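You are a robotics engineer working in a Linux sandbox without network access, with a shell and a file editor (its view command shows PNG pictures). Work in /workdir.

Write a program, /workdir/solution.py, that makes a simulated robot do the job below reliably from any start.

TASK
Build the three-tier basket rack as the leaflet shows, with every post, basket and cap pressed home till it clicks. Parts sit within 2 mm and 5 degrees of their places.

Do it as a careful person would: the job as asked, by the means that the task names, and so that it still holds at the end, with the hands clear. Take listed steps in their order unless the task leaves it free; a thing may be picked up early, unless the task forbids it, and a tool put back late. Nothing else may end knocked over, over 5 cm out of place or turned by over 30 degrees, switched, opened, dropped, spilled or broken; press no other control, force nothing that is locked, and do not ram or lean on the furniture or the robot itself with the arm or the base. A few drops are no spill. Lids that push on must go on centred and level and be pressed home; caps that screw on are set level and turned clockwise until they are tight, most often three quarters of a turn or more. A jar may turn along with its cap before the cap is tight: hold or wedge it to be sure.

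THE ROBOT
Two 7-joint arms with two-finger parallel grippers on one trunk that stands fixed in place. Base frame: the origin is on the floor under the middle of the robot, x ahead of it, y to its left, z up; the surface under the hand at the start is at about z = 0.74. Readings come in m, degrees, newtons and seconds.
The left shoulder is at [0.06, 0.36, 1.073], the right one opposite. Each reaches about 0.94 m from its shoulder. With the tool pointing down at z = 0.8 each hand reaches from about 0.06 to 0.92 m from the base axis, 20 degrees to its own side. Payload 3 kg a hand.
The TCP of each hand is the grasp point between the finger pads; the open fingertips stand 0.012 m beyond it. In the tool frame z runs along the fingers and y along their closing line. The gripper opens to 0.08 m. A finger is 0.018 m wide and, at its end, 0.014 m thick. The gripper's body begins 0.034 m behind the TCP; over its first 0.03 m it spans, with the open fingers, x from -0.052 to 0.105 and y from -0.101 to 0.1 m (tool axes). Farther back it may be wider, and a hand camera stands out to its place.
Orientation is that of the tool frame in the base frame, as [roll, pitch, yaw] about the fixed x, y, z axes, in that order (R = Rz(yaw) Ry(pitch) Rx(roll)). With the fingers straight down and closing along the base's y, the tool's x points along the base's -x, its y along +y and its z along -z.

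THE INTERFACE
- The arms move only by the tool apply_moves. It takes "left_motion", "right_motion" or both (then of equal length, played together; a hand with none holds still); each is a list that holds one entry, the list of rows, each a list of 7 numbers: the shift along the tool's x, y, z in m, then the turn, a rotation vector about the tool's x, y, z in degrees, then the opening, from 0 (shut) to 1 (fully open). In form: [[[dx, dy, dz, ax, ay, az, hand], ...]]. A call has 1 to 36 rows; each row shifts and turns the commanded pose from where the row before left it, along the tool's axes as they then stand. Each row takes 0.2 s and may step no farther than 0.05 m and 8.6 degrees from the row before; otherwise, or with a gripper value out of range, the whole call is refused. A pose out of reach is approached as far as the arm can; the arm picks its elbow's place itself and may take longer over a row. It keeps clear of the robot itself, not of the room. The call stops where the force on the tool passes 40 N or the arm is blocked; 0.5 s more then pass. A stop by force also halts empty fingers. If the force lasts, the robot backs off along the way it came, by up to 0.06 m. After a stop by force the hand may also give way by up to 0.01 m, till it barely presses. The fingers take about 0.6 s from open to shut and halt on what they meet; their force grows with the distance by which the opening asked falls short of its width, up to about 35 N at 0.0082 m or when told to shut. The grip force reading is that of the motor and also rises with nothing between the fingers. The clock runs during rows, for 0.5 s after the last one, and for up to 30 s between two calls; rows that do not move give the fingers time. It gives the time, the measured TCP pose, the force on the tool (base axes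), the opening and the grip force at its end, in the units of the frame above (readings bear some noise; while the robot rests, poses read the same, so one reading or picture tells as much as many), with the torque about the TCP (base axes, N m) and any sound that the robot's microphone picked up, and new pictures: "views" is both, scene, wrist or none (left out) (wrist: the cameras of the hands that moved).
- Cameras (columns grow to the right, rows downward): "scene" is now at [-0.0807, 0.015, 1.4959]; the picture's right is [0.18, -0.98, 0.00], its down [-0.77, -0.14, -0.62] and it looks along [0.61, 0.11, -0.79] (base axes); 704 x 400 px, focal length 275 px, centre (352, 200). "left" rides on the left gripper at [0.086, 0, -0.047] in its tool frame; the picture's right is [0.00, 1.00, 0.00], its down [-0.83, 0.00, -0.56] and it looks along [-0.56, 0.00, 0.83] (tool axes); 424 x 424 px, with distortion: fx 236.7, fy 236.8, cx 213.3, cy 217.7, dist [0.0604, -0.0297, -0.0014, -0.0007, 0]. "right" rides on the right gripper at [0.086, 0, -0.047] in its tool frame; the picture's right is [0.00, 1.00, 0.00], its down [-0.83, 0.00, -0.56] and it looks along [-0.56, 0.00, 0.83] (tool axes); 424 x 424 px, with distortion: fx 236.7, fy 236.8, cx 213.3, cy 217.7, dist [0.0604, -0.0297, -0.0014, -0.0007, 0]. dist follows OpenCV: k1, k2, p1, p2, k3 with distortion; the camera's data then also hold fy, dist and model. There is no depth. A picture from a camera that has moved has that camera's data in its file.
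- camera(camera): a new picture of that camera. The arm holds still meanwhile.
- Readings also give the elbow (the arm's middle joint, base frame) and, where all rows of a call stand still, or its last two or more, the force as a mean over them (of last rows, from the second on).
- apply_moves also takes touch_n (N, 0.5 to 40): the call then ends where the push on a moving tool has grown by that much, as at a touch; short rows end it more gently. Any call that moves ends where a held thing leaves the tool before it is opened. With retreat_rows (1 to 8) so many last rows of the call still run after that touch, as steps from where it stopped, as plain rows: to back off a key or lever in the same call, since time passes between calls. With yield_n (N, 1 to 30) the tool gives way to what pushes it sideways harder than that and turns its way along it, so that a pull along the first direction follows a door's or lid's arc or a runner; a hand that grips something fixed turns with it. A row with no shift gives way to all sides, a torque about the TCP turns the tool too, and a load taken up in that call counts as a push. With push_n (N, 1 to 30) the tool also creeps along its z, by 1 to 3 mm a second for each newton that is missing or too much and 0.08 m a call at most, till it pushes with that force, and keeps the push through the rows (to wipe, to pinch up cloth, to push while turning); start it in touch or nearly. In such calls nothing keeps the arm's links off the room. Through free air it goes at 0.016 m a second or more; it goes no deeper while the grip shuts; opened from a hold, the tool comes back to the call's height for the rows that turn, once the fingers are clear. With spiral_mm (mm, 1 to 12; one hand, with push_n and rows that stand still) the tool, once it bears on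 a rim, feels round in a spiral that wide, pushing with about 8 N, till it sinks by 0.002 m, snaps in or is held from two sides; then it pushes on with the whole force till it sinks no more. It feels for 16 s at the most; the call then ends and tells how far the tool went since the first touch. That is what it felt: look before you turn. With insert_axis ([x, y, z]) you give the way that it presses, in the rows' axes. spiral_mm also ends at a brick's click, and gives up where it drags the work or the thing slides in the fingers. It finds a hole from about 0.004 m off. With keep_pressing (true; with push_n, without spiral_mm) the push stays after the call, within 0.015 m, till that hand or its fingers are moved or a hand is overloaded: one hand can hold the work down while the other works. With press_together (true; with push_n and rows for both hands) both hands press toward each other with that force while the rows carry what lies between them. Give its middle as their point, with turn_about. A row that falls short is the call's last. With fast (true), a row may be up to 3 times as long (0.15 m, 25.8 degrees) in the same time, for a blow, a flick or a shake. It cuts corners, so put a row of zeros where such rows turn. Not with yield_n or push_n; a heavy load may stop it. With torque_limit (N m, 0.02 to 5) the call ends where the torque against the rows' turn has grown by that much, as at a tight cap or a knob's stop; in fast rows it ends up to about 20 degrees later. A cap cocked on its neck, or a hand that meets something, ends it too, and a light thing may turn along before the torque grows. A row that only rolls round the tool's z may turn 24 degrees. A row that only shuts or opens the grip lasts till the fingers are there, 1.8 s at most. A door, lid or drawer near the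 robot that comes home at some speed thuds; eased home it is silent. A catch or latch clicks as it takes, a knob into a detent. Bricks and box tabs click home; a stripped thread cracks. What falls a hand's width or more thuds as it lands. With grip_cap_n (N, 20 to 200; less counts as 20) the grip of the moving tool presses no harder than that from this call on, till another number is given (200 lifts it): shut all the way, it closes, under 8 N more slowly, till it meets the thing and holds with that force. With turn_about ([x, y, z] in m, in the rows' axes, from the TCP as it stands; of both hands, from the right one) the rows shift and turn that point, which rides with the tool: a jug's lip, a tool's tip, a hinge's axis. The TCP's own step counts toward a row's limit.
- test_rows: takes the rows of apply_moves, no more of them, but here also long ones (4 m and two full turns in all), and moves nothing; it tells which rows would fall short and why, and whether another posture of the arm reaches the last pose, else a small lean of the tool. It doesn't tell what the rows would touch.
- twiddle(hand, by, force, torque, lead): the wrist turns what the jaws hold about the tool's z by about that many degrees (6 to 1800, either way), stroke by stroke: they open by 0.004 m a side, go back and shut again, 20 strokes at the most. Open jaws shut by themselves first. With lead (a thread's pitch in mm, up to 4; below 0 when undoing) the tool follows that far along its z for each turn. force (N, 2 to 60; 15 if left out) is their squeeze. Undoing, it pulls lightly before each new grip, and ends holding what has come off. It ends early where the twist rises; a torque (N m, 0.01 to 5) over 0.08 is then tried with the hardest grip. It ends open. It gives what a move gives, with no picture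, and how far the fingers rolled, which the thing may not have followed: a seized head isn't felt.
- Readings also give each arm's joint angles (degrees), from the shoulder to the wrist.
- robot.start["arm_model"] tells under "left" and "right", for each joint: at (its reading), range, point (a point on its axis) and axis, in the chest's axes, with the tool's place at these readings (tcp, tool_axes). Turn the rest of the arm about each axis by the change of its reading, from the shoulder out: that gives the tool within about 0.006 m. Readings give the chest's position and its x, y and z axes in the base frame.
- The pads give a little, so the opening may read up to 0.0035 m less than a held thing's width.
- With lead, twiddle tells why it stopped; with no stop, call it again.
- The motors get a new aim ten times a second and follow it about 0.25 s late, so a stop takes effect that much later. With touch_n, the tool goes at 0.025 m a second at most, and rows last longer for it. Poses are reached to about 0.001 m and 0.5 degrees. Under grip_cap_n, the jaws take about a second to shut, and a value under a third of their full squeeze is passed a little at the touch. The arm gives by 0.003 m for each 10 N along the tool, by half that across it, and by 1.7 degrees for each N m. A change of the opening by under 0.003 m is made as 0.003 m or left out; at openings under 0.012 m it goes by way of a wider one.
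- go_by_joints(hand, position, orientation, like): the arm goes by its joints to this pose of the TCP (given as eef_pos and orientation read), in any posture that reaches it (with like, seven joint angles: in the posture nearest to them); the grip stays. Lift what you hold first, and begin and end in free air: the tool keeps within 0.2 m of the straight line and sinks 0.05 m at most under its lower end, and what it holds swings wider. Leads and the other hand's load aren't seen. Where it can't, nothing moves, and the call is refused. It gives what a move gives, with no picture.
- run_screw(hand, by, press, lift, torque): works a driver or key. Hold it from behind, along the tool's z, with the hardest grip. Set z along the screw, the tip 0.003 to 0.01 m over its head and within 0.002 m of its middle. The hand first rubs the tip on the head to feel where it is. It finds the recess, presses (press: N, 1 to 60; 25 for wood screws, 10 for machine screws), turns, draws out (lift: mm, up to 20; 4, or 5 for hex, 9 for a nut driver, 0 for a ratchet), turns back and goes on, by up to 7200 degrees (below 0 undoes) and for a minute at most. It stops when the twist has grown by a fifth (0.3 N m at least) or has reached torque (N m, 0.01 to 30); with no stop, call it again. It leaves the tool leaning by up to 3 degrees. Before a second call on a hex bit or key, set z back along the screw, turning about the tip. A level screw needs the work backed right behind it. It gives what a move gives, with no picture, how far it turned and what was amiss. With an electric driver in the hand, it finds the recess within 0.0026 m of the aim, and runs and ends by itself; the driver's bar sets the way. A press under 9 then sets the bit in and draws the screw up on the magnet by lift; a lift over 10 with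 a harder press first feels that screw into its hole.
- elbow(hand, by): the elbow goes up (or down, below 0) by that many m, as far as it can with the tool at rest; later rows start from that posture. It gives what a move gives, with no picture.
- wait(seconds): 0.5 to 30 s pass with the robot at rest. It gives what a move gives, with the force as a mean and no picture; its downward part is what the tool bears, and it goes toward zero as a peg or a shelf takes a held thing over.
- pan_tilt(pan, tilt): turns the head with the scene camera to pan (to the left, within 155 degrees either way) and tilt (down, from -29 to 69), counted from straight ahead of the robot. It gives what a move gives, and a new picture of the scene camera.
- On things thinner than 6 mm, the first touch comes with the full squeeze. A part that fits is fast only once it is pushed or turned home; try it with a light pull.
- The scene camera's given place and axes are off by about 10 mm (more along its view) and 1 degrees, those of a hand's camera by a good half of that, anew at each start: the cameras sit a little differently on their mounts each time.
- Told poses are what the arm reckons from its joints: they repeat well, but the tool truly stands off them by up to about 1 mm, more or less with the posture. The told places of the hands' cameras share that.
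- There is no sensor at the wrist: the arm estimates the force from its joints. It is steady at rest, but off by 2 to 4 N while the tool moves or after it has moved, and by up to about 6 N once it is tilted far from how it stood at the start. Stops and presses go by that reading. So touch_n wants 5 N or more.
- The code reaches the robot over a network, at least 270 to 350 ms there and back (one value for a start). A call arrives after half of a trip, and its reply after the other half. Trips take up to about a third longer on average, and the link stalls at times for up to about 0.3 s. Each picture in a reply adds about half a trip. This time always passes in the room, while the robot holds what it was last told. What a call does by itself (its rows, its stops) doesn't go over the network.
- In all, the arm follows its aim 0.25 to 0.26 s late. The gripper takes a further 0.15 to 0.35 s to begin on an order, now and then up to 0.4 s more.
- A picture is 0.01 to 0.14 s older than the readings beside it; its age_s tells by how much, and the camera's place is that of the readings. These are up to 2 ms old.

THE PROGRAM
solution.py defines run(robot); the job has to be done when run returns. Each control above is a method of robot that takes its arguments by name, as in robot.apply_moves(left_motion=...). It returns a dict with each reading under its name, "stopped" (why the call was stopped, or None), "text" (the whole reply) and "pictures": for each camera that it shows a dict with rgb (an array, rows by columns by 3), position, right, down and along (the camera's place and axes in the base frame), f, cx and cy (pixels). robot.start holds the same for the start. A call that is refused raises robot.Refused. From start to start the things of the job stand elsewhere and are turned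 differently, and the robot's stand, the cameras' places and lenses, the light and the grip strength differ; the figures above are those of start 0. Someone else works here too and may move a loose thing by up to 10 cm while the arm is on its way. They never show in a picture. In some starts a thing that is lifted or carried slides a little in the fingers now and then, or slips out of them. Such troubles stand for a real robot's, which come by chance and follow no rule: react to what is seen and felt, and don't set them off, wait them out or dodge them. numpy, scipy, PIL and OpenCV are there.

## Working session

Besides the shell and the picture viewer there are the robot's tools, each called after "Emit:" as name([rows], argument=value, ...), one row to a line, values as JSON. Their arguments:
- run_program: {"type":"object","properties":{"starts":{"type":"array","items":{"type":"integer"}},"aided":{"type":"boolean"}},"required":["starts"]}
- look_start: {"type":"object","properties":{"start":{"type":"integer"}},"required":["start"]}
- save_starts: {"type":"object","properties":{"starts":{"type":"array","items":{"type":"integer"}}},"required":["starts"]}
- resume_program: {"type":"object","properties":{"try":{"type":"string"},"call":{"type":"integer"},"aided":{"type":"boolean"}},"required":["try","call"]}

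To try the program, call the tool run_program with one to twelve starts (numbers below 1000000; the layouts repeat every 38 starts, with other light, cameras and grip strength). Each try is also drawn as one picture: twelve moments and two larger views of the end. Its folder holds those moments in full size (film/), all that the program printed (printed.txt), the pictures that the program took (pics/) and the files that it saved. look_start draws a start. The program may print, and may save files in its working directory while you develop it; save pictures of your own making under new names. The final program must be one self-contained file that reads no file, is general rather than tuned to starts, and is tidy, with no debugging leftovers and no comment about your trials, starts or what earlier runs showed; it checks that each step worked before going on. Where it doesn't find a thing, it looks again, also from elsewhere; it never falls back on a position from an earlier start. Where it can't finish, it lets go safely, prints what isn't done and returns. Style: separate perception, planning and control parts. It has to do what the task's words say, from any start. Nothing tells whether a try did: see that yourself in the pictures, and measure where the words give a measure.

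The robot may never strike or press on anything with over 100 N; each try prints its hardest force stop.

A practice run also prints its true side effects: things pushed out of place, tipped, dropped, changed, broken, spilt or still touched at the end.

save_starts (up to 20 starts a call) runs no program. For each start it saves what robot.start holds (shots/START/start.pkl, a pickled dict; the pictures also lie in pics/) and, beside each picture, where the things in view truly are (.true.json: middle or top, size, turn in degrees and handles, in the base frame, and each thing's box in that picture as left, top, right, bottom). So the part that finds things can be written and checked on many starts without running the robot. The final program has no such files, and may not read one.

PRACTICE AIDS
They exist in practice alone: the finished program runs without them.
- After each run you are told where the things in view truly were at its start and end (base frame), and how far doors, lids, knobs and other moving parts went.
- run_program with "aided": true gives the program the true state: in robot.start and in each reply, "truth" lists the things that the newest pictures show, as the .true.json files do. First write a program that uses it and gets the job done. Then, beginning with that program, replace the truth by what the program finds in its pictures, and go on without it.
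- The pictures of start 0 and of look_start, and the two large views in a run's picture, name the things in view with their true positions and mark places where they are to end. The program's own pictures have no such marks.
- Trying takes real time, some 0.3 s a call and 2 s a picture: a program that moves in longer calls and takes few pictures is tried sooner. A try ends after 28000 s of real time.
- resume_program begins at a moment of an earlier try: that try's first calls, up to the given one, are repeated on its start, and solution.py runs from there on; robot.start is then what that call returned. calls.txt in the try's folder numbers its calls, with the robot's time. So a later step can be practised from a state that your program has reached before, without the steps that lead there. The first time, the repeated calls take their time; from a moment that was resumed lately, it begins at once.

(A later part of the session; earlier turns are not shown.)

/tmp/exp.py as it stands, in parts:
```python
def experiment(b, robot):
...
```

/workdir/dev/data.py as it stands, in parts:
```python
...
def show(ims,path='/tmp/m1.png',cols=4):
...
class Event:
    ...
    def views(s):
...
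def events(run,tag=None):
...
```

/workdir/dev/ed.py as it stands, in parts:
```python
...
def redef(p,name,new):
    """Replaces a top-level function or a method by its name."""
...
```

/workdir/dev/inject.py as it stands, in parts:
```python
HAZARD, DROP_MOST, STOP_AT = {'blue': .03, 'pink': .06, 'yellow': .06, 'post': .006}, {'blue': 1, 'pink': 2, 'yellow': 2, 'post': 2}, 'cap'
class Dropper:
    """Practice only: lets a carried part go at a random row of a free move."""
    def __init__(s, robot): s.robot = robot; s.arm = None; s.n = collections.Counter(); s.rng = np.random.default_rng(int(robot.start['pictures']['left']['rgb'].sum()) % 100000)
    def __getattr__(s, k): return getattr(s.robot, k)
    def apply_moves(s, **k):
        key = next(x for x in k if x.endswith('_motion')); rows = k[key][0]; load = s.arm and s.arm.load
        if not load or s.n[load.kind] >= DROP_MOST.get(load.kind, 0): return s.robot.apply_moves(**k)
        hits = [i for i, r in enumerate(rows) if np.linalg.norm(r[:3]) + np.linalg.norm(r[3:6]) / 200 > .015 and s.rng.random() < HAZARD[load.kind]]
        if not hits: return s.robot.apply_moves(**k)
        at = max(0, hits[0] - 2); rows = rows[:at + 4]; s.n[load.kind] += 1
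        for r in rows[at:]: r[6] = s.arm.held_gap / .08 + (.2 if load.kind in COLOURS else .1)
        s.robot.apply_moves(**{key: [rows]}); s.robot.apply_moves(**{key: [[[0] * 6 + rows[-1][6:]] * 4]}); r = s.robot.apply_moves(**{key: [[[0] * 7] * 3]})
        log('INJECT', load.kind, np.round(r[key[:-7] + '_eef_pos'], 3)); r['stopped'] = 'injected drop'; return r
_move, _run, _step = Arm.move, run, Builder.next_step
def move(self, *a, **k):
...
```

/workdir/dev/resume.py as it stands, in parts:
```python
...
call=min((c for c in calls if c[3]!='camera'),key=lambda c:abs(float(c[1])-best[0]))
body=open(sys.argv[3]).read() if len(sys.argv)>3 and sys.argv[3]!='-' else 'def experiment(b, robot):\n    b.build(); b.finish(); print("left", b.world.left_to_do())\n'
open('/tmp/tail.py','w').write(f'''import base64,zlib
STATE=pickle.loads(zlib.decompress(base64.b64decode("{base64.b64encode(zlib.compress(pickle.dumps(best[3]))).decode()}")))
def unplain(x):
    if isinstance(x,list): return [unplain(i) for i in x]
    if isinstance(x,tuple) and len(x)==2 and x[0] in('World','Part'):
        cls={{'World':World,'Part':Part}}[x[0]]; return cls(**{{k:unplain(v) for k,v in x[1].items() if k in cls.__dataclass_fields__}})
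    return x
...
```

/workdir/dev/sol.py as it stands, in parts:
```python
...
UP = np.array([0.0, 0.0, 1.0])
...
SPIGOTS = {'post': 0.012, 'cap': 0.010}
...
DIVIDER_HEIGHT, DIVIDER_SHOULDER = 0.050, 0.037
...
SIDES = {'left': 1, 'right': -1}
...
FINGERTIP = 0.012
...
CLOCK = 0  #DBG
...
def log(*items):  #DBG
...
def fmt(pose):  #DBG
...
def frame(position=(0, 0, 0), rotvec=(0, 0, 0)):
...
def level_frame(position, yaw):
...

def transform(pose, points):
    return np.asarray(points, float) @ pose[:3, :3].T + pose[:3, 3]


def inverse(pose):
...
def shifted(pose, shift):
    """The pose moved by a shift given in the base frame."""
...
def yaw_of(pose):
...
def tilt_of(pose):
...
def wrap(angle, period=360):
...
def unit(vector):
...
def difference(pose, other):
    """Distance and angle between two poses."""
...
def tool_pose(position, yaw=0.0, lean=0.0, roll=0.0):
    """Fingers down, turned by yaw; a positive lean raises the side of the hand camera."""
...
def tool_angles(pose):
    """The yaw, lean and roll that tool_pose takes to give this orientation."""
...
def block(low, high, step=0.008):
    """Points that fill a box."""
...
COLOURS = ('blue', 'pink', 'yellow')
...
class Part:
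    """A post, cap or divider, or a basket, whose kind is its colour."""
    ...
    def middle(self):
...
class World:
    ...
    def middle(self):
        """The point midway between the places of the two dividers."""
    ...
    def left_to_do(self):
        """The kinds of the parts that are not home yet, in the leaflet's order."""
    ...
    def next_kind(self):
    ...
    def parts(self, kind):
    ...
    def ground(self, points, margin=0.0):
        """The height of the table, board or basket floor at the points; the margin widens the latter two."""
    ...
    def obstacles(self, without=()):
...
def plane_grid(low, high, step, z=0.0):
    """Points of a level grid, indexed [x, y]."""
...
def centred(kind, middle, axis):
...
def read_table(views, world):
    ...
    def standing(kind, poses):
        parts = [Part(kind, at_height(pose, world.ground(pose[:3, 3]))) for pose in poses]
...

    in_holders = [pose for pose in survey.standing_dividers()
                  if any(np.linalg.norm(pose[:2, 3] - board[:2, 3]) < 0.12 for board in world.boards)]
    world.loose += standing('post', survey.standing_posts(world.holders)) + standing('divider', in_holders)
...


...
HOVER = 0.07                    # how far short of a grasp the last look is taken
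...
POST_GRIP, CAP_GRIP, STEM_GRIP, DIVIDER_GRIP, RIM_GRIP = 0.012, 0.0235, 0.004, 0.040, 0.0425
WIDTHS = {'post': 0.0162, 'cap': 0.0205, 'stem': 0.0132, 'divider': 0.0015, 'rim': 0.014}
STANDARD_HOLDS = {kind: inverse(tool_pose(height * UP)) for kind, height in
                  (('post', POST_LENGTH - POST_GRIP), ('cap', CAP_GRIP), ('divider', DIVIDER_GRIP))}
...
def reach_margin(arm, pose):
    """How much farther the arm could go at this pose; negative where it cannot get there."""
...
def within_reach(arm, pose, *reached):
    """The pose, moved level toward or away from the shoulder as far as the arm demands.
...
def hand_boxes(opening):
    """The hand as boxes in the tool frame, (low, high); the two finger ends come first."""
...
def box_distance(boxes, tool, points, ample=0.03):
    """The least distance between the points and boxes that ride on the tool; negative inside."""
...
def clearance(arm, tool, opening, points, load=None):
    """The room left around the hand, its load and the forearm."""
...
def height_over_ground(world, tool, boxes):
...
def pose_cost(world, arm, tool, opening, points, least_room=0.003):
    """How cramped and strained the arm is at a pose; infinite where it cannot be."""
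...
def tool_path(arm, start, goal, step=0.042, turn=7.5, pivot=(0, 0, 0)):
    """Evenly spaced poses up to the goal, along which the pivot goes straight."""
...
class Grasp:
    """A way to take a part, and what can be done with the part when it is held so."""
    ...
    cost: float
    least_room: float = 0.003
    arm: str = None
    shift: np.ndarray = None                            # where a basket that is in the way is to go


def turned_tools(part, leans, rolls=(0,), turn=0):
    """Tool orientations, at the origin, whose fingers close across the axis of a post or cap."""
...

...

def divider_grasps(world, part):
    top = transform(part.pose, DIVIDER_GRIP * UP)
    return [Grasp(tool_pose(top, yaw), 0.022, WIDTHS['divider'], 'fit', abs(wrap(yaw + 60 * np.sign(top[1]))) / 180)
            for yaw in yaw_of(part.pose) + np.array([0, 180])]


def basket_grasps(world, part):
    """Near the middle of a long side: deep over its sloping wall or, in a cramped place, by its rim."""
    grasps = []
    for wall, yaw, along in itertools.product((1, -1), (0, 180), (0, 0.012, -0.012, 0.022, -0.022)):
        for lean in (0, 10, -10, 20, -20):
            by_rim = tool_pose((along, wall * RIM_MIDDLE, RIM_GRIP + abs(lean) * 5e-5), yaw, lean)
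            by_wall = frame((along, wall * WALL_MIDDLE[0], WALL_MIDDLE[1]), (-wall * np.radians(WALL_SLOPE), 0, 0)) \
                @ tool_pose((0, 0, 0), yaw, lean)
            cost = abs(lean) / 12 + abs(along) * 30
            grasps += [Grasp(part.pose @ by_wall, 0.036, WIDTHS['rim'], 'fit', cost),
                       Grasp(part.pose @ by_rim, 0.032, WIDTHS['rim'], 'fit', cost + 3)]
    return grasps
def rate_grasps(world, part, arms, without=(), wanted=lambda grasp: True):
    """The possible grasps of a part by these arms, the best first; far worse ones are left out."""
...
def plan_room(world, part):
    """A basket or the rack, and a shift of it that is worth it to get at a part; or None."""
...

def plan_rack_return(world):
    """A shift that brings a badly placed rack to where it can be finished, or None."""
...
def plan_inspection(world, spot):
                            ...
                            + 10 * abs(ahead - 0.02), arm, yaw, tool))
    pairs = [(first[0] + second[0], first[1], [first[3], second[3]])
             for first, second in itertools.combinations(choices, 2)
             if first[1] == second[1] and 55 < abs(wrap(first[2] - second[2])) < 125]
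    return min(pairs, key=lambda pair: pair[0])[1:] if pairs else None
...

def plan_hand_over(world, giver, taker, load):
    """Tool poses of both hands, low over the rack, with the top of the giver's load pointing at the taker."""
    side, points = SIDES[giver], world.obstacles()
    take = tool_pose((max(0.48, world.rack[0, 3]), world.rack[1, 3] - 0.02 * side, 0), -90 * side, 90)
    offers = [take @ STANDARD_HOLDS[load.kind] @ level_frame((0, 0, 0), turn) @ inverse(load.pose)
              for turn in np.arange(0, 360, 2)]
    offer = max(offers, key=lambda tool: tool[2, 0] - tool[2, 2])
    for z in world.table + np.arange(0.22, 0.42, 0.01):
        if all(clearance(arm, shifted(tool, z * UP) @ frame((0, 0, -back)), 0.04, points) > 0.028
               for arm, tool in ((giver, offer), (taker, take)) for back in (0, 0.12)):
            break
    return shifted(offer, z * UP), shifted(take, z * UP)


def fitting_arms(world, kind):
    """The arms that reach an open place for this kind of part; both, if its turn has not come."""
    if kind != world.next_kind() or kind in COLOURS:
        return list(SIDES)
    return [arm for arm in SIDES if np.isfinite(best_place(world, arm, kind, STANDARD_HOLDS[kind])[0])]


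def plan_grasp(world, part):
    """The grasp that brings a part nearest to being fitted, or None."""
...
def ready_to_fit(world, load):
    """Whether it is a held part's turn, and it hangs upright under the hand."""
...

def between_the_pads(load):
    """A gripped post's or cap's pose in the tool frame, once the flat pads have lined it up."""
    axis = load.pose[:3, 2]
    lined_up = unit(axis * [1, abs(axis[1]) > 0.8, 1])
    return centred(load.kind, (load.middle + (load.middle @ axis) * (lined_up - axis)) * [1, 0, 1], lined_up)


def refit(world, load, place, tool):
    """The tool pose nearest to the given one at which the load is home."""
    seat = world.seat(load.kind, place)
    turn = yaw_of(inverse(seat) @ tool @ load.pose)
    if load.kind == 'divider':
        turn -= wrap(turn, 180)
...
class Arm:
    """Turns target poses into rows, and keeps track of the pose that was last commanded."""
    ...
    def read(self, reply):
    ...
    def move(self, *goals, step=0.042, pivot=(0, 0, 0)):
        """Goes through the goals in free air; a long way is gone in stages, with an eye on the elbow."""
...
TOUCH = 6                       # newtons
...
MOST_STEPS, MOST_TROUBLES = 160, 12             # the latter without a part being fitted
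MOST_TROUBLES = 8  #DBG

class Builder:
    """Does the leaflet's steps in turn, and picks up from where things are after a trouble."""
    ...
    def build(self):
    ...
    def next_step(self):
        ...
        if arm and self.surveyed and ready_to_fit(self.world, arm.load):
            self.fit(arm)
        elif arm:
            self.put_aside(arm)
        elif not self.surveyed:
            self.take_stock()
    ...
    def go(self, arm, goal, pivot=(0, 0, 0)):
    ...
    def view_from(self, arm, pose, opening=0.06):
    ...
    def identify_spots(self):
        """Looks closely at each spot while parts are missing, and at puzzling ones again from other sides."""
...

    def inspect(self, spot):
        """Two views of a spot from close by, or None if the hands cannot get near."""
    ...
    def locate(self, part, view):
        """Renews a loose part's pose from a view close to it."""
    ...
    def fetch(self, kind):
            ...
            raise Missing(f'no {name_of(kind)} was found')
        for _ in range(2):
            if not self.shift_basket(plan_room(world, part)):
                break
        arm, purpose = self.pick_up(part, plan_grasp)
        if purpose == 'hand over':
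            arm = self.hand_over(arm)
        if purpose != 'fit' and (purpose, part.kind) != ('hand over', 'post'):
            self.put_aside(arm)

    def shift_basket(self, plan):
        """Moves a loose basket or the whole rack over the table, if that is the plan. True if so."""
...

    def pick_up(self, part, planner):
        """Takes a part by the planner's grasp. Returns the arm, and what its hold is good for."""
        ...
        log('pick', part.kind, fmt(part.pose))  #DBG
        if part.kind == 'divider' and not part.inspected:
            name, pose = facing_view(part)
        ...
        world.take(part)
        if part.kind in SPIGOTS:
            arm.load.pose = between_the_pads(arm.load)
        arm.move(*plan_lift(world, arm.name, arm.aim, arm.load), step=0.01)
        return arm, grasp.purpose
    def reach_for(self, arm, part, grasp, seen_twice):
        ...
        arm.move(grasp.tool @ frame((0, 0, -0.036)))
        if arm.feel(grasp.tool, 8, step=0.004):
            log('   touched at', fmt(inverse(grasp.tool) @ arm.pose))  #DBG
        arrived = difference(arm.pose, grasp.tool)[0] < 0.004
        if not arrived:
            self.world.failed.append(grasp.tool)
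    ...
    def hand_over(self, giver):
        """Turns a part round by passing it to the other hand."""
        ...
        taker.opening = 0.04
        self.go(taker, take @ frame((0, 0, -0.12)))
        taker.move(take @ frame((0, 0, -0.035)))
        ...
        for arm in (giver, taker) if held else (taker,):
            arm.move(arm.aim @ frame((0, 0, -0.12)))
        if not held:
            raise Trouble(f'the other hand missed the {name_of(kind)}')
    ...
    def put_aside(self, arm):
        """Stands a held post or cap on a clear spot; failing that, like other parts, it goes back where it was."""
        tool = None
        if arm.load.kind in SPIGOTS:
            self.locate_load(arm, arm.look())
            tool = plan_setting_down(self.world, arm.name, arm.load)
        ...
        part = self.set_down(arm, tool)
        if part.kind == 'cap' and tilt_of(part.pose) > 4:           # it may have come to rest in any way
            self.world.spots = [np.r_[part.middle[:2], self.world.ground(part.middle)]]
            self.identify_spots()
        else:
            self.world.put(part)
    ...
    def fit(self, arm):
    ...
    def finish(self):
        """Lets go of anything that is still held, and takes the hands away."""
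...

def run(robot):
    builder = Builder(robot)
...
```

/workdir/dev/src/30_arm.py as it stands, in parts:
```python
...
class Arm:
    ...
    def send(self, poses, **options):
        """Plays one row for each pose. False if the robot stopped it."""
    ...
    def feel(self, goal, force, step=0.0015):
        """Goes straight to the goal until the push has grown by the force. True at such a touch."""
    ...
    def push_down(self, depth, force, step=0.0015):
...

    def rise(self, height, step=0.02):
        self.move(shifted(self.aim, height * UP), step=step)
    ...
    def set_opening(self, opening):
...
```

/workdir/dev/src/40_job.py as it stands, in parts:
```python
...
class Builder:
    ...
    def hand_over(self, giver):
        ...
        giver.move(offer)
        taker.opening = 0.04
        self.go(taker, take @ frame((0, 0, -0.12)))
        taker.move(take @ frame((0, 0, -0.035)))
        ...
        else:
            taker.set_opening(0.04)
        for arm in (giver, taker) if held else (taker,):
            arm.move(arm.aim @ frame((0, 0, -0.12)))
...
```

```bash
cd /workdir/dev; ./pe <<'EOF'
redef('22_plans.py','divider_grasps','''def divider_grasps(world, part):
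    """By the tab; if it lies, by its long edges near one end, with the fingertips on the ground."""
    if tilt_of(part.pose) < 50:
        pose = part.pose if tilt_of(part.pose) > 5 else level_frame(part.pose[:3, 3], yaw_of(part.pose))
        tools = [pose @ tool_pose(DIVIDER_GRIP * UP, yaw) for yaw in (0, 180)]
        return [Grasp(tool, 0.022, WIDTHS['divider'], 'fit', abs(wrap(tool_angles(tool)[0] + 60 * np.sign(tool[1, 3]))) / 180)
                for tool in tools]
    face_up = part.pose @ frame(DIVIDER_SHOULDER / 2 * UP, (-np.sign(part.pose[2, 1]) * np.pi / 2, 0, 0))
    grasps = []
    for yaw, along, leeway in itertools.product((0, 180), (0.04, 0.032), (0.014, 0.006)):
        tool = face_up @ tool_pose((0, 0, FINGERTIP - 0.0035), yaw) @ frame((-along, 0, 0))
        opening = DIVIDER_SHOULDER + leeway
        sunk = -height_over_ground(world, tool, hand_boxes(opening)[:2])
        grasps.append(Grasp(tool, opening, DIVIDER_SHOULDER, 'hand over',
                            600 * max(0.0, sunk - 0.004) + (along < 0.04) + 2 * (leeway < 0.01), least_room=0.001))
    return grasps
''')
redef('22_plans.py','plan_hand_over','''def plan_hand_over(world, giver, taker, load):
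    """Tool poses of both hands, low over the rack, with the top of the giver's load pointing at the taker.

    A divider that is held by its edges is first stood on end, and taken by that end from above.
    """
    side, points, (x, y) = SIDES[giver], world.obstacles(), world.rack[:2, 3]
    if load.kind == 'divider' and abs(load.pose[1, 2]) > 0.7:
        offer = tool_pose((np.clip(x, 0.48, 0.6), y, 0), 90 * side, 90)
        divider = offer @ load.pose
        take = tool_pose(transform(divider, (0.05 * np.sign(divider[2, 0]), 0, 0.012)), 90 - 90 * np.sign(divider[0, 2]))
    else:
        take = tool_pose((max(0.48, x), y - 0.02 * side, 0), -90 * side, 90)
        offers = [take @ STANDARD_HOLDS[load.kind] @ level_frame((0, 0, 0), turn) @ inverse(load.pose)
                  for turn in np.arange(0, 360, 180 if load.kind == 'divider' else 2)]
        offer = max(offers, key=lambda tool: tool[2, 0] - tool[2, 2])
    for z in world.table + np.arange(0.22, 0.42, 0.01):
        if all(clearance(arm, shifted(tool, z * UP) @ frame((0, 0, -back)), 0.04, points, held) > 0.028
               for arm, tool, held in ((giver, offer, load), (taker, take, None)) for back in (0, 0.12)):
            break
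    return shifted(offer, z * UP), shifted(take, z * UP)
''')
redef('22_plans.py','between_the_pads','''def between_the_pads(load):
    """A gripped part's pose in the tool frame, once the flat pads have lined it up."""
    if load.kind in COLOURS:
        return load.pose
    if load.kind == 'divider':
        across = load.pose[:3, np.abs(load.pose[1, :3]).argmax()]
        pose = frame(rotvec=np.cross(across, (0, np.sign(across[1]), 0))) @ load.pose
        return shifted(pose, -transform(pose, DIVIDER_SHOULDER / 2 * UP) * [0, 1, 0])
    axis = load.pose[:3, 2]
    lined_up = unit(axis * [1, abs(axis[1]) > 0.8, 1])
    return centred(load.kind, (load.middle + (load.middle @ axis) * (lined_up - axis)) * [1, 0, 1], lined_up)
''')
sub('40_job.py','''        if part.kind in SPIGOTS:
            arm.load.pose = between_the_pads(arm.load)
''','''        arm.load.pose = between_the_pads(arm.load)
''')
sub('40_job.py','''            self.fit(arm)
        elif arm:''','''            self.fit(arm)
        elif arm and self.surveyed and arm.load.kind == 'divider' == self.world.next_kind():
            self.hand_over(arm)
        elif arm:''')
sub('40_job.py','''        if purpose == 'hand over':
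            arm = self.hand_over(arm)
        if purpose != 'fit' and (purpose, part.kind) != ('hand over', 'post'):
            self.put_aside(arm)
''','''        if purpose == 'hand over':
            arm = self.hand_over(arm)
        if purpose == 'set down' or (purpose, part.kind) == ('hand over', 'cap'):
            self.put_aside(arm)
''')
sub('40_job.py','''        self.go(taker, take @ frame((0, 0, -0.12)))''','''        self.go(taker, within_reach(taker.name, take @ frame((0, 0, -0.12))))''')
sub('40_job.py','''            arm.move(arm.aim @ frame((0, 0, -0.12)))
        if not held:''','''            arm.move(within_reach(arm.name, arm.aim @ frame((0, 0, -0.12)), arm.aim))
        if not held:''')
sub('40_job.py','''        """Stands a held post or cap on a clear spot; failing that, like other parts, it goes back where it was."""
        tool = None
        if arm.load.kind in SPIGOTS:
''','''        """Stands a held post or cap on a clear spot. Other parts go back where they were, if this hand took them."""
        tool = None
        if arm.load.kind in SPIGOTS or arm.taken_at is None:
''')
sub('40_job.py','''        if part.kind == 'cap' and tilt_of(part.pose) > 4:           # it may have come to rest in any way
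''','''        may_topple = tilt_of(part.pose) > 4 if part.kind == 'cap' else part.kind == 'divider' and tool is not arm.taken_at
        if may_topple:
''')
sub('13_survey.py','''                  if any(np.linalg.norm(pose[:2, 3] - board[:2, 3]) < 0.12 for board in world.boards)]''','''                  if any(np.linalg.norm(pose[:2, 3] - board[:2, 3]) < 0.025 and abs(pose[:3, 0] @ board[:3, 1]) > 0.95
                         for board in world.boards)]''')
sub('40_job.py',"if part.kind == 'divider' and not part.inspected:","if part.kind == 'divider' and not part.inspected:")
EOF
python3 - <<'EOF'
s=open('/workdir/dev/inject.py').read()
body=s[s.index('class Dropper'):s.index('def run(robot)')].replace("_move, _run, _step = Arm.move, run, Builder.next_step","_move, _step = Arm.move, Builder.next_step")
open('/workdir/dev/inject_resume.txt','w').write(body+'''def experiment(b, robot):
    d = Dropper(robot)
    for a in b.arms.values(): a.robot = d
    try: b.build()
    except robot.Refused as r: print(r)
    b.finish(); print("left", b.world.left_to_do())
''')
t=open('/workdir/dev/inject_resume.txt').read().replace("np.random.default_rng(int(robot.start['pictures']['left']['rgb'].sum()) % 100000)","np.random.default_rng(SEED)")
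open('/workdir/dev/inject_resume.txt','w').write(t)
EOF
cat > injres <<'EOF'
#!/bin/bash
# injres RUN CLOCK SEED 'HAZARD' 'MOST' STOP
cd /workdir/dev; (echo "SEED, HAZARD, DROP_MOST, STOP_AT = $3, $4, $5, ${6:-None}"; cat inject_resume.txt) > /tmp/exp.py; python3 resume.py $1 $2 /tmp/exp.py
EOF
chmod +x injres
cat > /tmp/a.py <<'EOF'
from data import *
import sol; sol.log=lambda *a:None
for run in ('041_start204','041_start213','041_start206','041_start194'):
  w=[e for e in events(run,'state') if e.world.next_kind()=='divider'][0].world; w.site=w.rack
  d=w.parts('divider')[0]; w.take(d)
  for turn,sg in ((20,1),(200,-1),(110,1)):
    p=Part('divider',level_frame((d.pose[0,3]+.15,d.pose[1,3],.75),turn)@frame(rotvec=(sg*np.pi/2,0,0)),True); w.loose.append(p)
    g=plan_grasp(w,p); w.take(p)
    if g is None: print('none'); continue
    load=Part('divider',inverse(g.tool)@p.pose); load.pose=between_the_pads(load); giver=g.arm; o=[g.arm,round(g.cost,1),tool_angles(g.tool).round(),(transform(load.pose,(0,0,.0185))*1e3).round()]
    for k in range(2):
        taker='left' if giver=='right' else 'right'; offer,take=plan_hand_over(w,giver,taker,load)
        pts=transform(offer,np.vstack([block(*b,.005) for b in hand_boxes(.037 if k==0 else .002)]))
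        o+=['|',tool_angles(offer).round(),tool_angles(take).round(),round(offer[2,3],2),round(reach_margin(giver,offer),2),round(reach_margin(taker,take),2),'room',round(box_distance(hand_boxes(.04),take,pts),3)]
        load=Part('divider',inverse(take)@offer@load.pose); load.pose=between_the_pads(load); giver=taker
    print(*o,ready_to_fit(w,load))
EOF
./py -W ignore /tmp/a.py | sed 's/  */ /g; s/\. / /g'
```

```text
left 10.0 [20 0 0.] [40 0 8.] | [90 90 0.] [0 0 0.] 1.08 -0.05 0.06 room -0.001 | [90 -0 -0.] [90 90 0.] 1.12 0.03 -0.04 room 0.01 True
left 10.0 [-160 0 0.] [40 0 8.] | [90 90 0.] [-180 0 0.] 1.08 -0.05 0.05 room -0.001 | [90 -0 -0.] [90 90 0.] 1.12 0.03 -0.04 room 0.01 True
left 10.0 [-70 0 0.] [40 0 8.] | [90 90 0.] [-180 0 0.] 1.08 -0.05 0.05 room -0.001 | [90 -0 0.] [90 90 0.] 1.12 0.03 -0.04 room 0.01 True
left 10.0 [-160 0 0.] [40 0 8.] | [90 90 0.] [-180 0 0.] 1.08 -0.05 0.05 room -0.001 | [90 -0 0.] [90 90 0.] 1.12 0.02 -0.03 room 0.01 True
left 10.0 [-160 0 0.] [40 0 8.] | [90 90 0.] [-180 0 0.] 1.08 -0.05 0.05 room -0.001 | [90 -0 -0.] [90 90 0.] 1.12 0.02 -0.03 room 0.01 True
left 10.8 [-70 0 0.] [40 0 8.] | [90 90 0.] [-180 0 0.] 1.08 -0.05 0.05 room -0.001 | [90 -0 0.] [90 90 0.] 1.12 0.02 -0.03 room 0.01 True
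left 10.0 [20 0 0.] [40 0 8.] | [90 90 0.] [0 0 0.] 1.08 -0.04 0.06 room -0.001 | [90 -0 -0.] [90 90 0.] 1.12 0.08 -0.03 room 0.01 True
left 10.0 [-160 0 0.] [40 0 8.] | [90 90 0.] [-180 0 0.] 1.08 -0.04 0.05 room -0.001 | [90 -0 -0.] [90 90 0.] 1.12 0.08 -0.03 room 0.01 True
left 10.0 [-70 0 0.] [40 0 8.] | [90 90 0.] [-180 0 0.] 1.08 -0.04 0.05 room -0.001 | [90 -0 0.] [90 90 0.] 1.12 0.08 -0.03 room 0.01 True
left 10.0 [20 0 0.] [40 0 8.] | [90 90 0.] [0 0 0.] 1.08 -0.09 0.19 room -0.001 | [90 -0 -0.] [90 90 0.] 1.12 0.21 -0.08 room 0.01 True
left 10.0 [-160 0 0.] [40 0 8.] | [90 90 0.] [-180 0 0.] 1.08 -0.09 0.15 room -0.001 | [90 -0 -0.] [90 90 0.] 1.12 0.21 -0.08 room 0.01 True
left 10.0 [-70 0 0.] [40 0 8.] | [90 90 0.] [-180 0 0.] 1.08 -0.09 0.15 room -0.001 | [90 -0 0.] [90 90 0.] 1.12 0.21 -0.08 room 0.01 True
```

```bash
cd /workdir/dev; ./pe <<'EOF'
sub('40_job.py','''        taker.opening = 0.04
''','''        taker.opening = opening = WIDTHS[kind] + 0.023
''')
sub('40_job.py','''            taker.set_opening(0.04)
''','''            taker.set_opening(opening)
''')
EOF
./injres 041_start204 750 1 "{'divider':.15}" "{'divider':2}"
```

```text
state at 750.2 -> call ['482', '750.2', 's', 'apply_moves']
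```

Emit:
resume_program(try="041_start204", call=482)

```text
start 204: the program ran to its end; ended at 1448 s after 518 calls; force stops 0; side effects: none; picture: runs/042_start204/film.png
truly, at the start (base frame, m): footed blue basket middle [0.606, 0.027, 0.767], turned 175.0 degrees; white basket divider middle [0.49, 0.372, 0.774], turned -92.0 degrees; white basket divider middle [0.482, -0.255, 0.774], turned -90.0 degrees; pink basket middle [0.73, 0.3, 0.772], turned -45.0 degrees; yellow basket middle [0.739, -0.269, 0.772], turned 129.0 degrees; grey post middle [0.552, 0.46, 0.793], turned 88.0 degrees; grey post middle [0.549, 0.4, 0.793], turned 88.0 degrees; grey post middle [0.547, 0.34, 0.793], turned 88.0 degrees; grey post middle [0.545, 0.28, 0.793], turned 88.0 degrees; grey post middle [0.54, -0.165, 0.793], turned 90.0 degrees; grey post middle [0.54, -0.225, 0.793], turned 90.0 degrees; grey post middle [0.54, -0.285, 0.793], turned 90.0 degrees; grey post middle [0.54, -0.345, 0.793], turned 90.0 degrees; grey dome cap middle [0.44, 0.41, 0.752], turned 67.0 degrees; grey dome cap middle [0.538, 0.239, 0.761], turned -6.0 degrees; grey dome cap middle [0.436, -0.135, 0.752], turned 22.0 degrees
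truly, at the end (base frame, m): footed blue basket middle [0.659, 0.032, 0.767], turned -90.0 degrees; white basket divider middle [0.452, 0.374, 0.748], turned -92.0 degrees; pink basket middle [0.659, 0.032, 0.859], turned -90.0 degrees; yellow basket middle [0.659, 0.032, 0.947], turned -90.0 degrees; grey post middle [0.597, 0.135, 0.914], turned 68.0 degrees; grey post middle [0.597, 0.135, 0.826], turned 113.0 degrees; grey post middle [0.722, -0.072, 0.826], turned 155.0 degrees; grey post middle [0.598, -0.073, 0.826], turned 156.0 degrees; grey post middle [0.598, -0.073, 0.914], turned 110.0 degrees; grey post middle [0.722, -0.072, 0.914], turned 155.0 degrees; grey dome cap middle [0.597, 0.135, 0.972], turned -12.0 degrees; grey dome cap middle [0.598, -0.073, 0.972], turned 74.0 degrees; grey dome cap middle [0.722, -0.072, 0.972], turned -74.0 degrees; yellow basket board middle [0.596, -0.255, 0.751], turned -90.0 degrees; dish cloth middle [0.566, 0.694, 0.74], its own corners [[0.438, 0.824, 0.741], [0.434, 0.575, 0.741], [0.686, 0.568, 0.741], [0.691, 0.818, 0.741]], 100% lying open; pink basket board middle [0.605, 0.368, 0.751], turned -92.0 degrees
Trying again: the divider slipped out of the fingers.
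Trying again: the divider slipped out of the fingers.
Trying again: the divider cannot be grasped.
Trying again: the divider cannot be grasped.
Trying again: the divider cannot be grasped.
Trying again: the divider cannot be grasped.
Trying again: the divider cannot be grasped.
Trying again: the divider cannot be grasped.
Trying again: the divider cannot be grasped.
Trying again: the divider cannot be grasped.
left ['divider']
```

```bash
cd /workdir/runs; grep -v "elbow\|  off\|posts \[\|survey\|stock\|spots \[\]" 042_start204/log.txt | cut -c1-150 | head -48
```

```text
  750 pick divider (483.0 -252.0 749.0 | 0.0 0.0 88.0)
  762    locate divider (483.0 -252.0 749.0 | 0.0 0.0 88.0) -> (483.1 -253.2 749.0 | -1.4 0.1 89.1)
  762    grasp right fit 0.22 [89.  0.  0.] 0.172
  768    follow 0.94 (483.3 -253.2 749.0 | -1.3 0.1 89.4)
  768    locate divider (483.1 -253.2 749.0 | -1.4 0.1 89.1) -> (483.3 -253.2 749.0 | -1.3 0.1 89.4)
  775    grip divider 0.002 [1.5, 1.1, 0.9]
  776 fit divider right
  776 INJECT divider [ 0.513 -0.211  0.92 ]
  782    STOP injected drop (512.8 -211.0 919.7 | -179.6 0.2 -105.2) 0.0
  782 TROUBLE the divider slipped out of the fingers
  821    spots [0.99, 0.97, 0.88, 0.39, 0.36, 0.36, 0.35, 0.34, 0.32, 0.31]
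  834    fallen fits divider [(1.79, 99, -169), (1.79, 99, -169), (1.79, 99, -169), (0.51, 83, -3)]
  834    spot [ 0.423 -0.204  0.74 ] ('divider', '(460.6 -249.8 752.6 | 99.4 -2.9 -79.2)')
  834 pick divider (489.0 372.0 749.0 | 0.0 0.0 88.0)
  842    locate divider (489.0 372.0 749.0 | 0.0 0.0 88.0) -> (491.9 372.8 749.1 | -0.4 0.0 87.8)
  842    grasp left fit 0.24 [-92.   0.   0.] 0.168
  848    follow 1.0 (492.1 372.8 749.1 | -0.3 0.0 87.9)
  848    locate divider (491.9 372.8 749.1 | -0.4 0.0 87.8) -> (492.1 372.8 749.1 | -0.3 0.0 87.9)
  854    grip divider 0.002 [-1.4, -0.3, 1.2]
  856 fit divider left
  856 INJECT divider [0.531 0.302 0.846]
  861    STOP injected drop (530.6 302.4 845.5 | 180.0 -0.3 109.5) 0.0
  861 TROUBLE the divider slipped out of the fingers
  900    spots [0.99, 0.99, 0.94, 0.94, 0.93, 0.93, 0.93, 0.82, 0.77, 0.45, 0.44, 0.36, 0.35, 0.34, 0.34, 0.33, 0.3]
  914    fallen fits divider [(1.6, 104, 178), (1.59, 104, 178), (1.6, 104, 178), (1.6, 104, 178)]
  914    spot [0.45 0.42 0.74] ('divider', '(477.5 373.2 755.1 | 103.9 -0.7 -91.8)')
  927    fallen fits divider [(1.82, 100, -169), (1.82, 100, -169), (1.82, 100, -169), (0.89, 82, 12)]
  927    spot [ 0.423 -0.207  0.74 ] ('divider', '(460.5 -249.7 752.8 | 99.6 -2.7 -79.1)')
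  927 pick divider (460.5 -249.7 752.8 | 99.6 -2.7 -79.1)
  927    grasp right hand over 13.22 [101.   3.  10.] 0.124
  934    follow divider 0.87 (460.7 -250.3 753.7 | 100.5 -2.7 -79.0)
  934    locate divider (460.5 -249.7 752.8 | 99.6 -2.7 -79.1) -> (460.7 -250.3 753.7 | 100.5 -2.7 -79.0)
  939    touched at (0.1 0.4 -2.1 | -0.1 -0.2 0.2)
  941    grip divider 0.036 [0.8, -1.5, -0.2]
  943 hand over
  953    held 0.41 (40.1 -18.5 10.4 | -90.0 0.3 -0.0) -> (40.1 -20.2 10.5 | -90.4 0.3 0.2)
  970    grip divider 0.0018 [-0.9, 0.1, 0.2]
  976 hand over
  988    held 0.94 (12.2 0.0 51.0 | 180.0 89.9 -0.0) -> (12.2 1.3 51.0 | -151.6 89.9 28.6)
 1004    grip divider 0.002 [-1.3, -2.4, 0.3]
 1010 fit divider right
 1023    held 0.72 (-0.3 0.0 40.2 | 180.0 -0.1 0.0) -> (-0.3 1.2 40.2 | 179.4 -0.1 0.1)
 1023    rack (656.6 33.3 927.4 | 0.0 0.0 -89.3)
 1042    poke (0.7 0.3 -1.5 | -0.4 -0.1 -0.0) [-0.5, -0.2, 5.4]
 1042    held 0.58 (-0.3 1.2 40.2 | 179.4 -0.1 0.1) -> (-0.3 0.9 40.2 | 179.2 -0.1 -0.1)
 1042    in slot (-3.9 -0.4 -1.5 | -0.6 -0.1 -179.2)
 1054    tab 0.0
 1056 pick divider (477.5 373.2 755.1 | 103.9 -0.7 -91.8)
```

```bash
cd /workdir/dev; cat > /tmp/a.py <<'EOF'
from data import *
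E=events('042_start204','spot')
ims=[np.array(Image.open(v.file).convert('RGB')) for v in E[1].views]
f=sorted(glob.glob('/workdir/runs/042_start204/film/*'))
im=Image.open('/workdir/runs/042_start204/film.png'); print(im.size,f[-3:])
e=[e for e in events('042_start204','load')]
ims+= [np.array(Image.open(e[0].views[0].file).convert('RGB')), np.array(Image.open(f[-1]).convert('RGB').resize((565,424)))[:,70:494]]
show(ims,cols=4)
EOF
./py -W ignore /tmp/a.py
```

```text
(1280, 1000) ['/workdir/runs/042_start204/film/09_1023s.png', '/workdir/runs/042_start204/film/10_1196s.png', '/workdir/runs/042_start204/film/11_1448s.png']
```

View /tmp/m1.png

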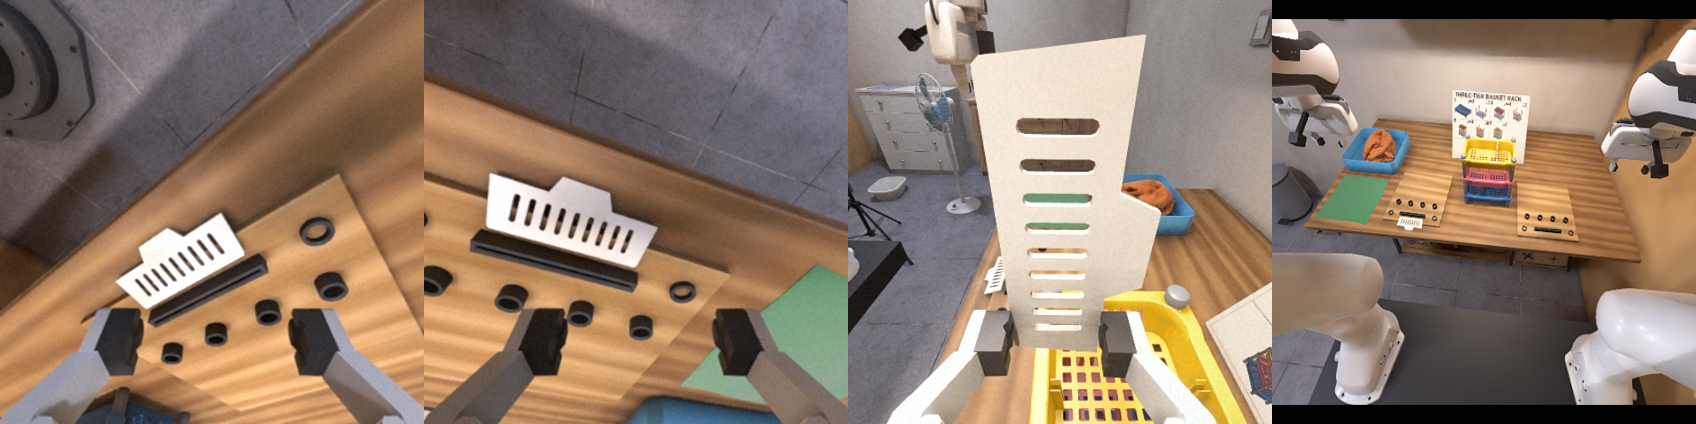

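```bash
cd /workdir/dev; ./pe <<'EOF'
sub('22_plans.py','''    least_room: float = 0.003
''','''    least_room: float = 0.003
    overshoot: float = 0.0                              # how much deeper the fingers feel for the ground
''')
sub('22_plans.py','''        tool = face_up @ tool_pose((0, 0, FINGERTIP - 0.0035), yaw) @ frame((-along, 0, 0))
        opening = DIVIDER_SHOULDER + leeway
        sunk = -height_over_ground(world, tool, hand_boxes(opening)[:2])
        grasps.append(Grasp(tool, opening, DIVIDER_SHOULDER, 'hand over',
                            600 * max(0.0, sunk - 0.004) + (along < 0.04) + 2 * (leeway < 0.01), least_room=0.001))
    return grasps
''','''        tool, opening = face_up @ tool_pose(FINGERTIP * UP, yaw) @ frame((-along, 0, 0)), DIVIDER_SHOULDER + leeway
        lift = max(0.0, 0.001 - height_over_ground(world, tool, hand_boxes(opening)[:2]))
        if lift < 0.006:
            grasps.append(Grasp(shifted(tool, lift * UP), opening, DIVIDER_SHOULDER, 'hand over',
                                600 * max(0.0, lift - 0.002) + (along < 0.04) + 2 * (leeway < 0.01), 0.001, lift + 0.0035))
    return grasps
''')
sub('22_plans.py','''def plan_rack_return(world):''','''def plan_drag(world, divider):
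    """An arm, its tool pose on a lying divider, and a shift to where that is easier to grasp; or None."""
    plate, points = divider.points(), world.obstacles([divider])
    points = points[np.abs(points - divider.middle).max(1) < 0.45]
    kerbs = cKDTree(points[np.abs(points[:, 2] - plate[:, 2].min() - 0.012) < 0.01, :2])
    leeway = min(0.008, kerbs.query(plate[:, :2])[0].min() - 0.001)

    def grasp_cost(shift):
        grasps = rate_grasps(world, Part('divider', shifted(divider.pose, shift)), SIDES, [divider])
        failures = sum(np.linalg.norm(tool[:3, 3] - divider.middle - shift) < 0.05 for tool in world.failed)
        return grasps[0].cost + 2 * failures if grasps else np.inf

    def is_free(shift):
        way = np.vstack([plate + u * shift for u in (0.25, 0.5, 0.75, 1)])
        return kerbs.query(way[:, :2])[0].min() > leeway and np.abs(world.ground(way) - way[:, 2]).max() < 0.03 \\
            and (world.ground(way) < way[:, 2] + 0.003).all() and (plate + shift)[:, 0].min() > world.front_edge + 0.005

    cost_to_beat = grasp_cost(np.zeros(3)) - 4
    shifts = filter(is_free, plane_grid((-0.09, -0.09), (0.09, 0.09), 0.015).reshape(-1, 3)) if cost_to_beat > 0 else []
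    tools = [tool_pose(divider.middle + FINGERTIP * UP, yaw) for yaw in np.arange(-180, 180, 30)]
    for cost, shift in sorted(((grasp_cost(shift) + 20 * np.linalg.norm(shift), shift) for shift in shifts), key=cheapest)[:20]:
        strain, arm, tool = min(((sum(pose_cost(world, arm, shifted(tool, u * shift), 0.0, points, 0.001) for u in (0, 0.5, 1))
                                  + abs(tool_angles(tool)[0]) / 180, arm, tool) for arm in SIDES for tool in tools), key=cheapest)
        if cost < cost_to_beat and np.isfinite(strain):
            return arm, tool, shift
    return None


def plan_rack_return(world):''')
sub('22_plans.py','''def turned_tools(''','''def cheapest(choice):
    """The sort key of choices that begin with their cost."""
    return choice[0]


def turned_tools(''')
import re
s=open('src/22_plans.py').read()
s=re.sub(r'key=lambda (item|choice|pair): \1\[0\]','key=first',s).replace('key=cheapest','key=first')
s=s.replace('''def cheapest(choice):
    """The sort key of choices that begin with their cost."""
    return choice[0]


''','')
s=s.replace('''    pairs = [(first[0] + second[0], first[1], [first[3], second[3]])
             for first, second in itertools.combinations(choices, 2)
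             if first[1] == second[1] and 55 < abs(wrap(first[2] - second[2])) < 125]''','''    pairs = [(one[0] + other[0], one[1], [one[3], other[3]]) for one, other in itertools.combinations(choices, 2)
             if one[1] == other[1] and 55 < abs(wrap(one[2] - other[2])) < 125]''')
open('src/22_plans.py','w').write(s)
for f in ('11_basket.py','12_parts.py','13_survey.py','10_view.py'):
    s=open('src/'+f).read(); print(f,len(re.findall(r'\bfirst\b',s)))
    open('src/'+f,'w').write(re.sub(r'key=lambda (item|choice|fit): \1\[0\]','key=first',s))
sub('00_head.py','def transform(pose, points):','''def first(choice):
    """The sort key of choices that begin with their cost or score."""
    return choice[0]


def transform(pose, points):''')
sub('40_job.py','''        for _ in range(2):
            if not self.shift_basket(plan_room(world, part)):''','''        if part.kind == 'divider' and tilt_of(part.pose) > 50 and self.drag(part, plan_drag(world, part)):
            return
        for _ in range(2):
            if not self.shift_basket(plan_room(world, part)):''')
sub('40_job.py','''    def pick_up(self, part, planner):''','''    def drag(self, divider, plan):
        """Slides a lying divider along under the shut fingers, if that is the plan. True if so."""
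        if plan:
            name, tool, shift = plan
            log('drag', fmt(divider.pose), name, shift)  #DBG
            arm = self.arms[name]
            self.world.failed.append(tool)
            self.locate(divider, self.view_from(arm, shifted(tool, HOVER * UP), 0.0))
            arm.move(shifted(tool, 0.012 * UP))
            arm.push_down(0.022, TOUCH, step=0.002)
            arm.wipe(shift, 8)
            log('   wiped', fmt(arm.pose), arm.force)  #DBG
            arm.rise(0.05)
            self.world.take(divider)
            self.find_again(divider.middle + shift)
        return bool(plan)

    def pick_up(self, part, planner):''')
sub('40_job.py','''            self.world.spots = [np.r_[part.middle[:2], self.world.ground(part.middle)]]
            self.identify_spots()
''','''            self.find_again(part.middle)
''')
sub('40_job.py','''    def inspect(self, spot):''','''    def find_again(self, point):
        """Sees how a part has come to rest that was left at this point."""
        self.world.spots = [np.r_[point[:2], self.world.ground(point)]]
        self.identify_spots()

    def inspect(self, spot):''')
sub('40_job.py','''        if arm.feel(grasp.tool, 8, step=0.004):''','''        if arm.feel(grasp.tool @ frame(grasp.overshoot * UP), 8, step=0.004):''')
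sub('40_job.py','''difference(arm.pose, grasp.tool)[0] < 0.004
''','''difference(arm.pose, grasp.tool)[0] < 0.004 + grasp.overshoot
''')
sub('30_arm.py','''    def rise(self''','''    def wipe(self, shift, force):
        """Moves along what the fingers touch, pressing on it with the force."""
        self.send(tool_path(self.name, self.aim, shifted(self.aim, shift), 0.003), push_n=force)
        self.aim = self.pose.copy()

    def rise(self''')
sub('40_job.py','MOST_TROUBLES = 8  #DBG','MOST_TROUBLES = 5  #DBG')
EOF
grep -n "\bfirst\b" src/*.py | grep -v "key=first\|\"\"\"\|#" ; cat > /tmp/a.py <<'EOF'
from data import *
import sol; sol.log=lambda *a:None
w=[e for e in events('042_start204','state') if 1050<e.clock<1060][0].world; w.site=w.rack
d=w.parts('divider')[0]; t=time.time(); p=plan_drag(w,d); print(fmt(d.pose),p and (p[0],fmt(p[1]),p[2]),time.time()-t,w.front_edge)
EOF
./py -W ignore /tmp/a.py
```

```text
11_basket.py 5
12_parts.py 0
13_survey.py 1
10_view.py 1
src/00_head.py:103:def first(choice):
src/11_basket.py:37:        (x, y), (first, second), angle = cv2.minAreaRect(points[:, :2].astype(np.float32) * 1000)
src/11_basket.py:38:        if not 100 < max(first, second) < 340:
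src/11_basket.py:185:    first = sightings[0].pose
src/11_basket.py:188:        return level_frame(first[:3, 3] + values[6:9], yaw_of(first) + np.degrees(values[9]))
src/22_plans.py:468:    A divider that is held by its edges is first stood on end, and taken by that end from above.
(477.5 373.2 755.1 | 103.9 -0.7 -91.8) ('left', '(453.2 373.9 761.1 | 180.0 0.0 180.0)', array([-0.015, -0.03 ,  0.   ])) 0.293731689453125 0.402
```

```bash
cd /workdir/dev; python3 - <<'EOF'
s=open('src/11_basket.py').read()
s=s.replace("(x, y), (first, second), angle","(x, y), sides, angle").replace("max(first, second)","max(sides)").replace("    first = sightings[0].pose","    start = sightings[0].pose").replace("level_frame(first[:3, 3] + values[6:9], yaw_of(first)","level_frame(start[:3, 3] + values[6:9], yaw_of(start)")
open('src/11_basket.py','w').write(s)
EOF
grep -n "first\|second" src/11_basket.py; ./injres 041_start204 750 1 "{'divider':.15}" "{'divider':2}"
```

```text
128:                                key=first[0].sum())
149:    _, pose, same, missed = max(choices, key=first)
state at 750.2 -> call ['482', '750.2', 's', 'apply_moves']
```

Emit:
resume_program(try="041_start204", call=482)

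```text
start 204: the program ran to its end; ended at 1309 s after 410 calls; force stops 0; side effects: none; picture: runs/043_start204/film.png
truly, at the start (base frame, m): footed blue basket middle [0.606, 0.027, 0.767], turned 175.0 degrees; white basket divider middle [0.49, 0.372, 0.774], turned -92.0 degrees; white basket divider middle [0.482, -0.255, 0.774], turned -90.0 degrees; pink basket middle [0.73, 0.3, 0.772], turned -45.0 degrees; yellow basket middle [0.739, -0.269, 0.772], turned 129.0 degrees; grey post middle [0.552, 0.46, 0.793], turned 88.0 degrees; grey post middle [0.549, 0.4, 0.793], turned 88.0 degrees; grey post middle [0.547, 0.34, 0.793], turned 88.0 degrees; grey post middle [0.545, 0.28, 0.793], turned 88.0 degrees; grey post middle [0.54, -0.165, 0.793], turned 90.0 degrees; grey post middle [0.54, -0.225, 0.793], turned 90.0 degrees; grey post middle [0.54, -0.285, 0.793], turned 90.0 degrees; grey post middle [0.54, -0.345, 0.793], turned 90.0 degrees; grey dome cap middle [0.44, 0.41, 0.752], turned 67.0 degrees; grey dome cap middle [0.538, 0.239, 0.761], turned -6.0 degrees; grey dome cap middle [0.436, -0.135, 0.752], turned 22.0 degrees
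truly, at the end (base frame, m): footed blue basket middle [0.656, 0.032, 0.767], turned -89.0 degrees; white basket divider middle [0.437, 0.424, 0.741], turned -92.0 degrees; white basket divider middle [0.544, -0.097, 0.741], turned -18.0 degrees; pink basket middle [0.656, 0.032, 0.859], turned -89.0 degrees; yellow basket middle [0.656, 0.032, 0.947], turned -89.0 degrees; grey post middle [0.593, 0.134, 0.914], turned 69.0 degrees; grey post middle [0.593, 0.134, 0.826], turned 114.0 degrees; grey post middle [0.72, -0.071, 0.826], turned 156.0 degrees; grey post middle [0.596, -0.074, 0.826], turned 156.0 degrees; grey post middle [0.596, -0.074, 0.914], turned 111.0 degrees; grey post middle [0.72, -0.071, 0.914], turned 156.0 degrees; grey dome cap middle [0.593, 0.134, 0.972], turned -11.0 degrees; grey dome cap middle [0.716, 0.137, 0.972], turned -99.0 degrees; grey dome cap middle [0.596, -0.074, 0.972], turned 74.0 degrees; grey dome cap middle [0.72, -0.071, 0.972], turned -73.0 degrees; yellow basket board middle [0.597, -0.27, 0.751], turned -87.0 degrees
Trying again: the divider slipped out of the fingers.
Trying again: the divider slipped out of the fingers.
Trying again: the fingers missed the divider.
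Trying again: the divider does not stay in place.
Trying again: the divider slipped out of the fingers.
left ['divider', 'divider']
```

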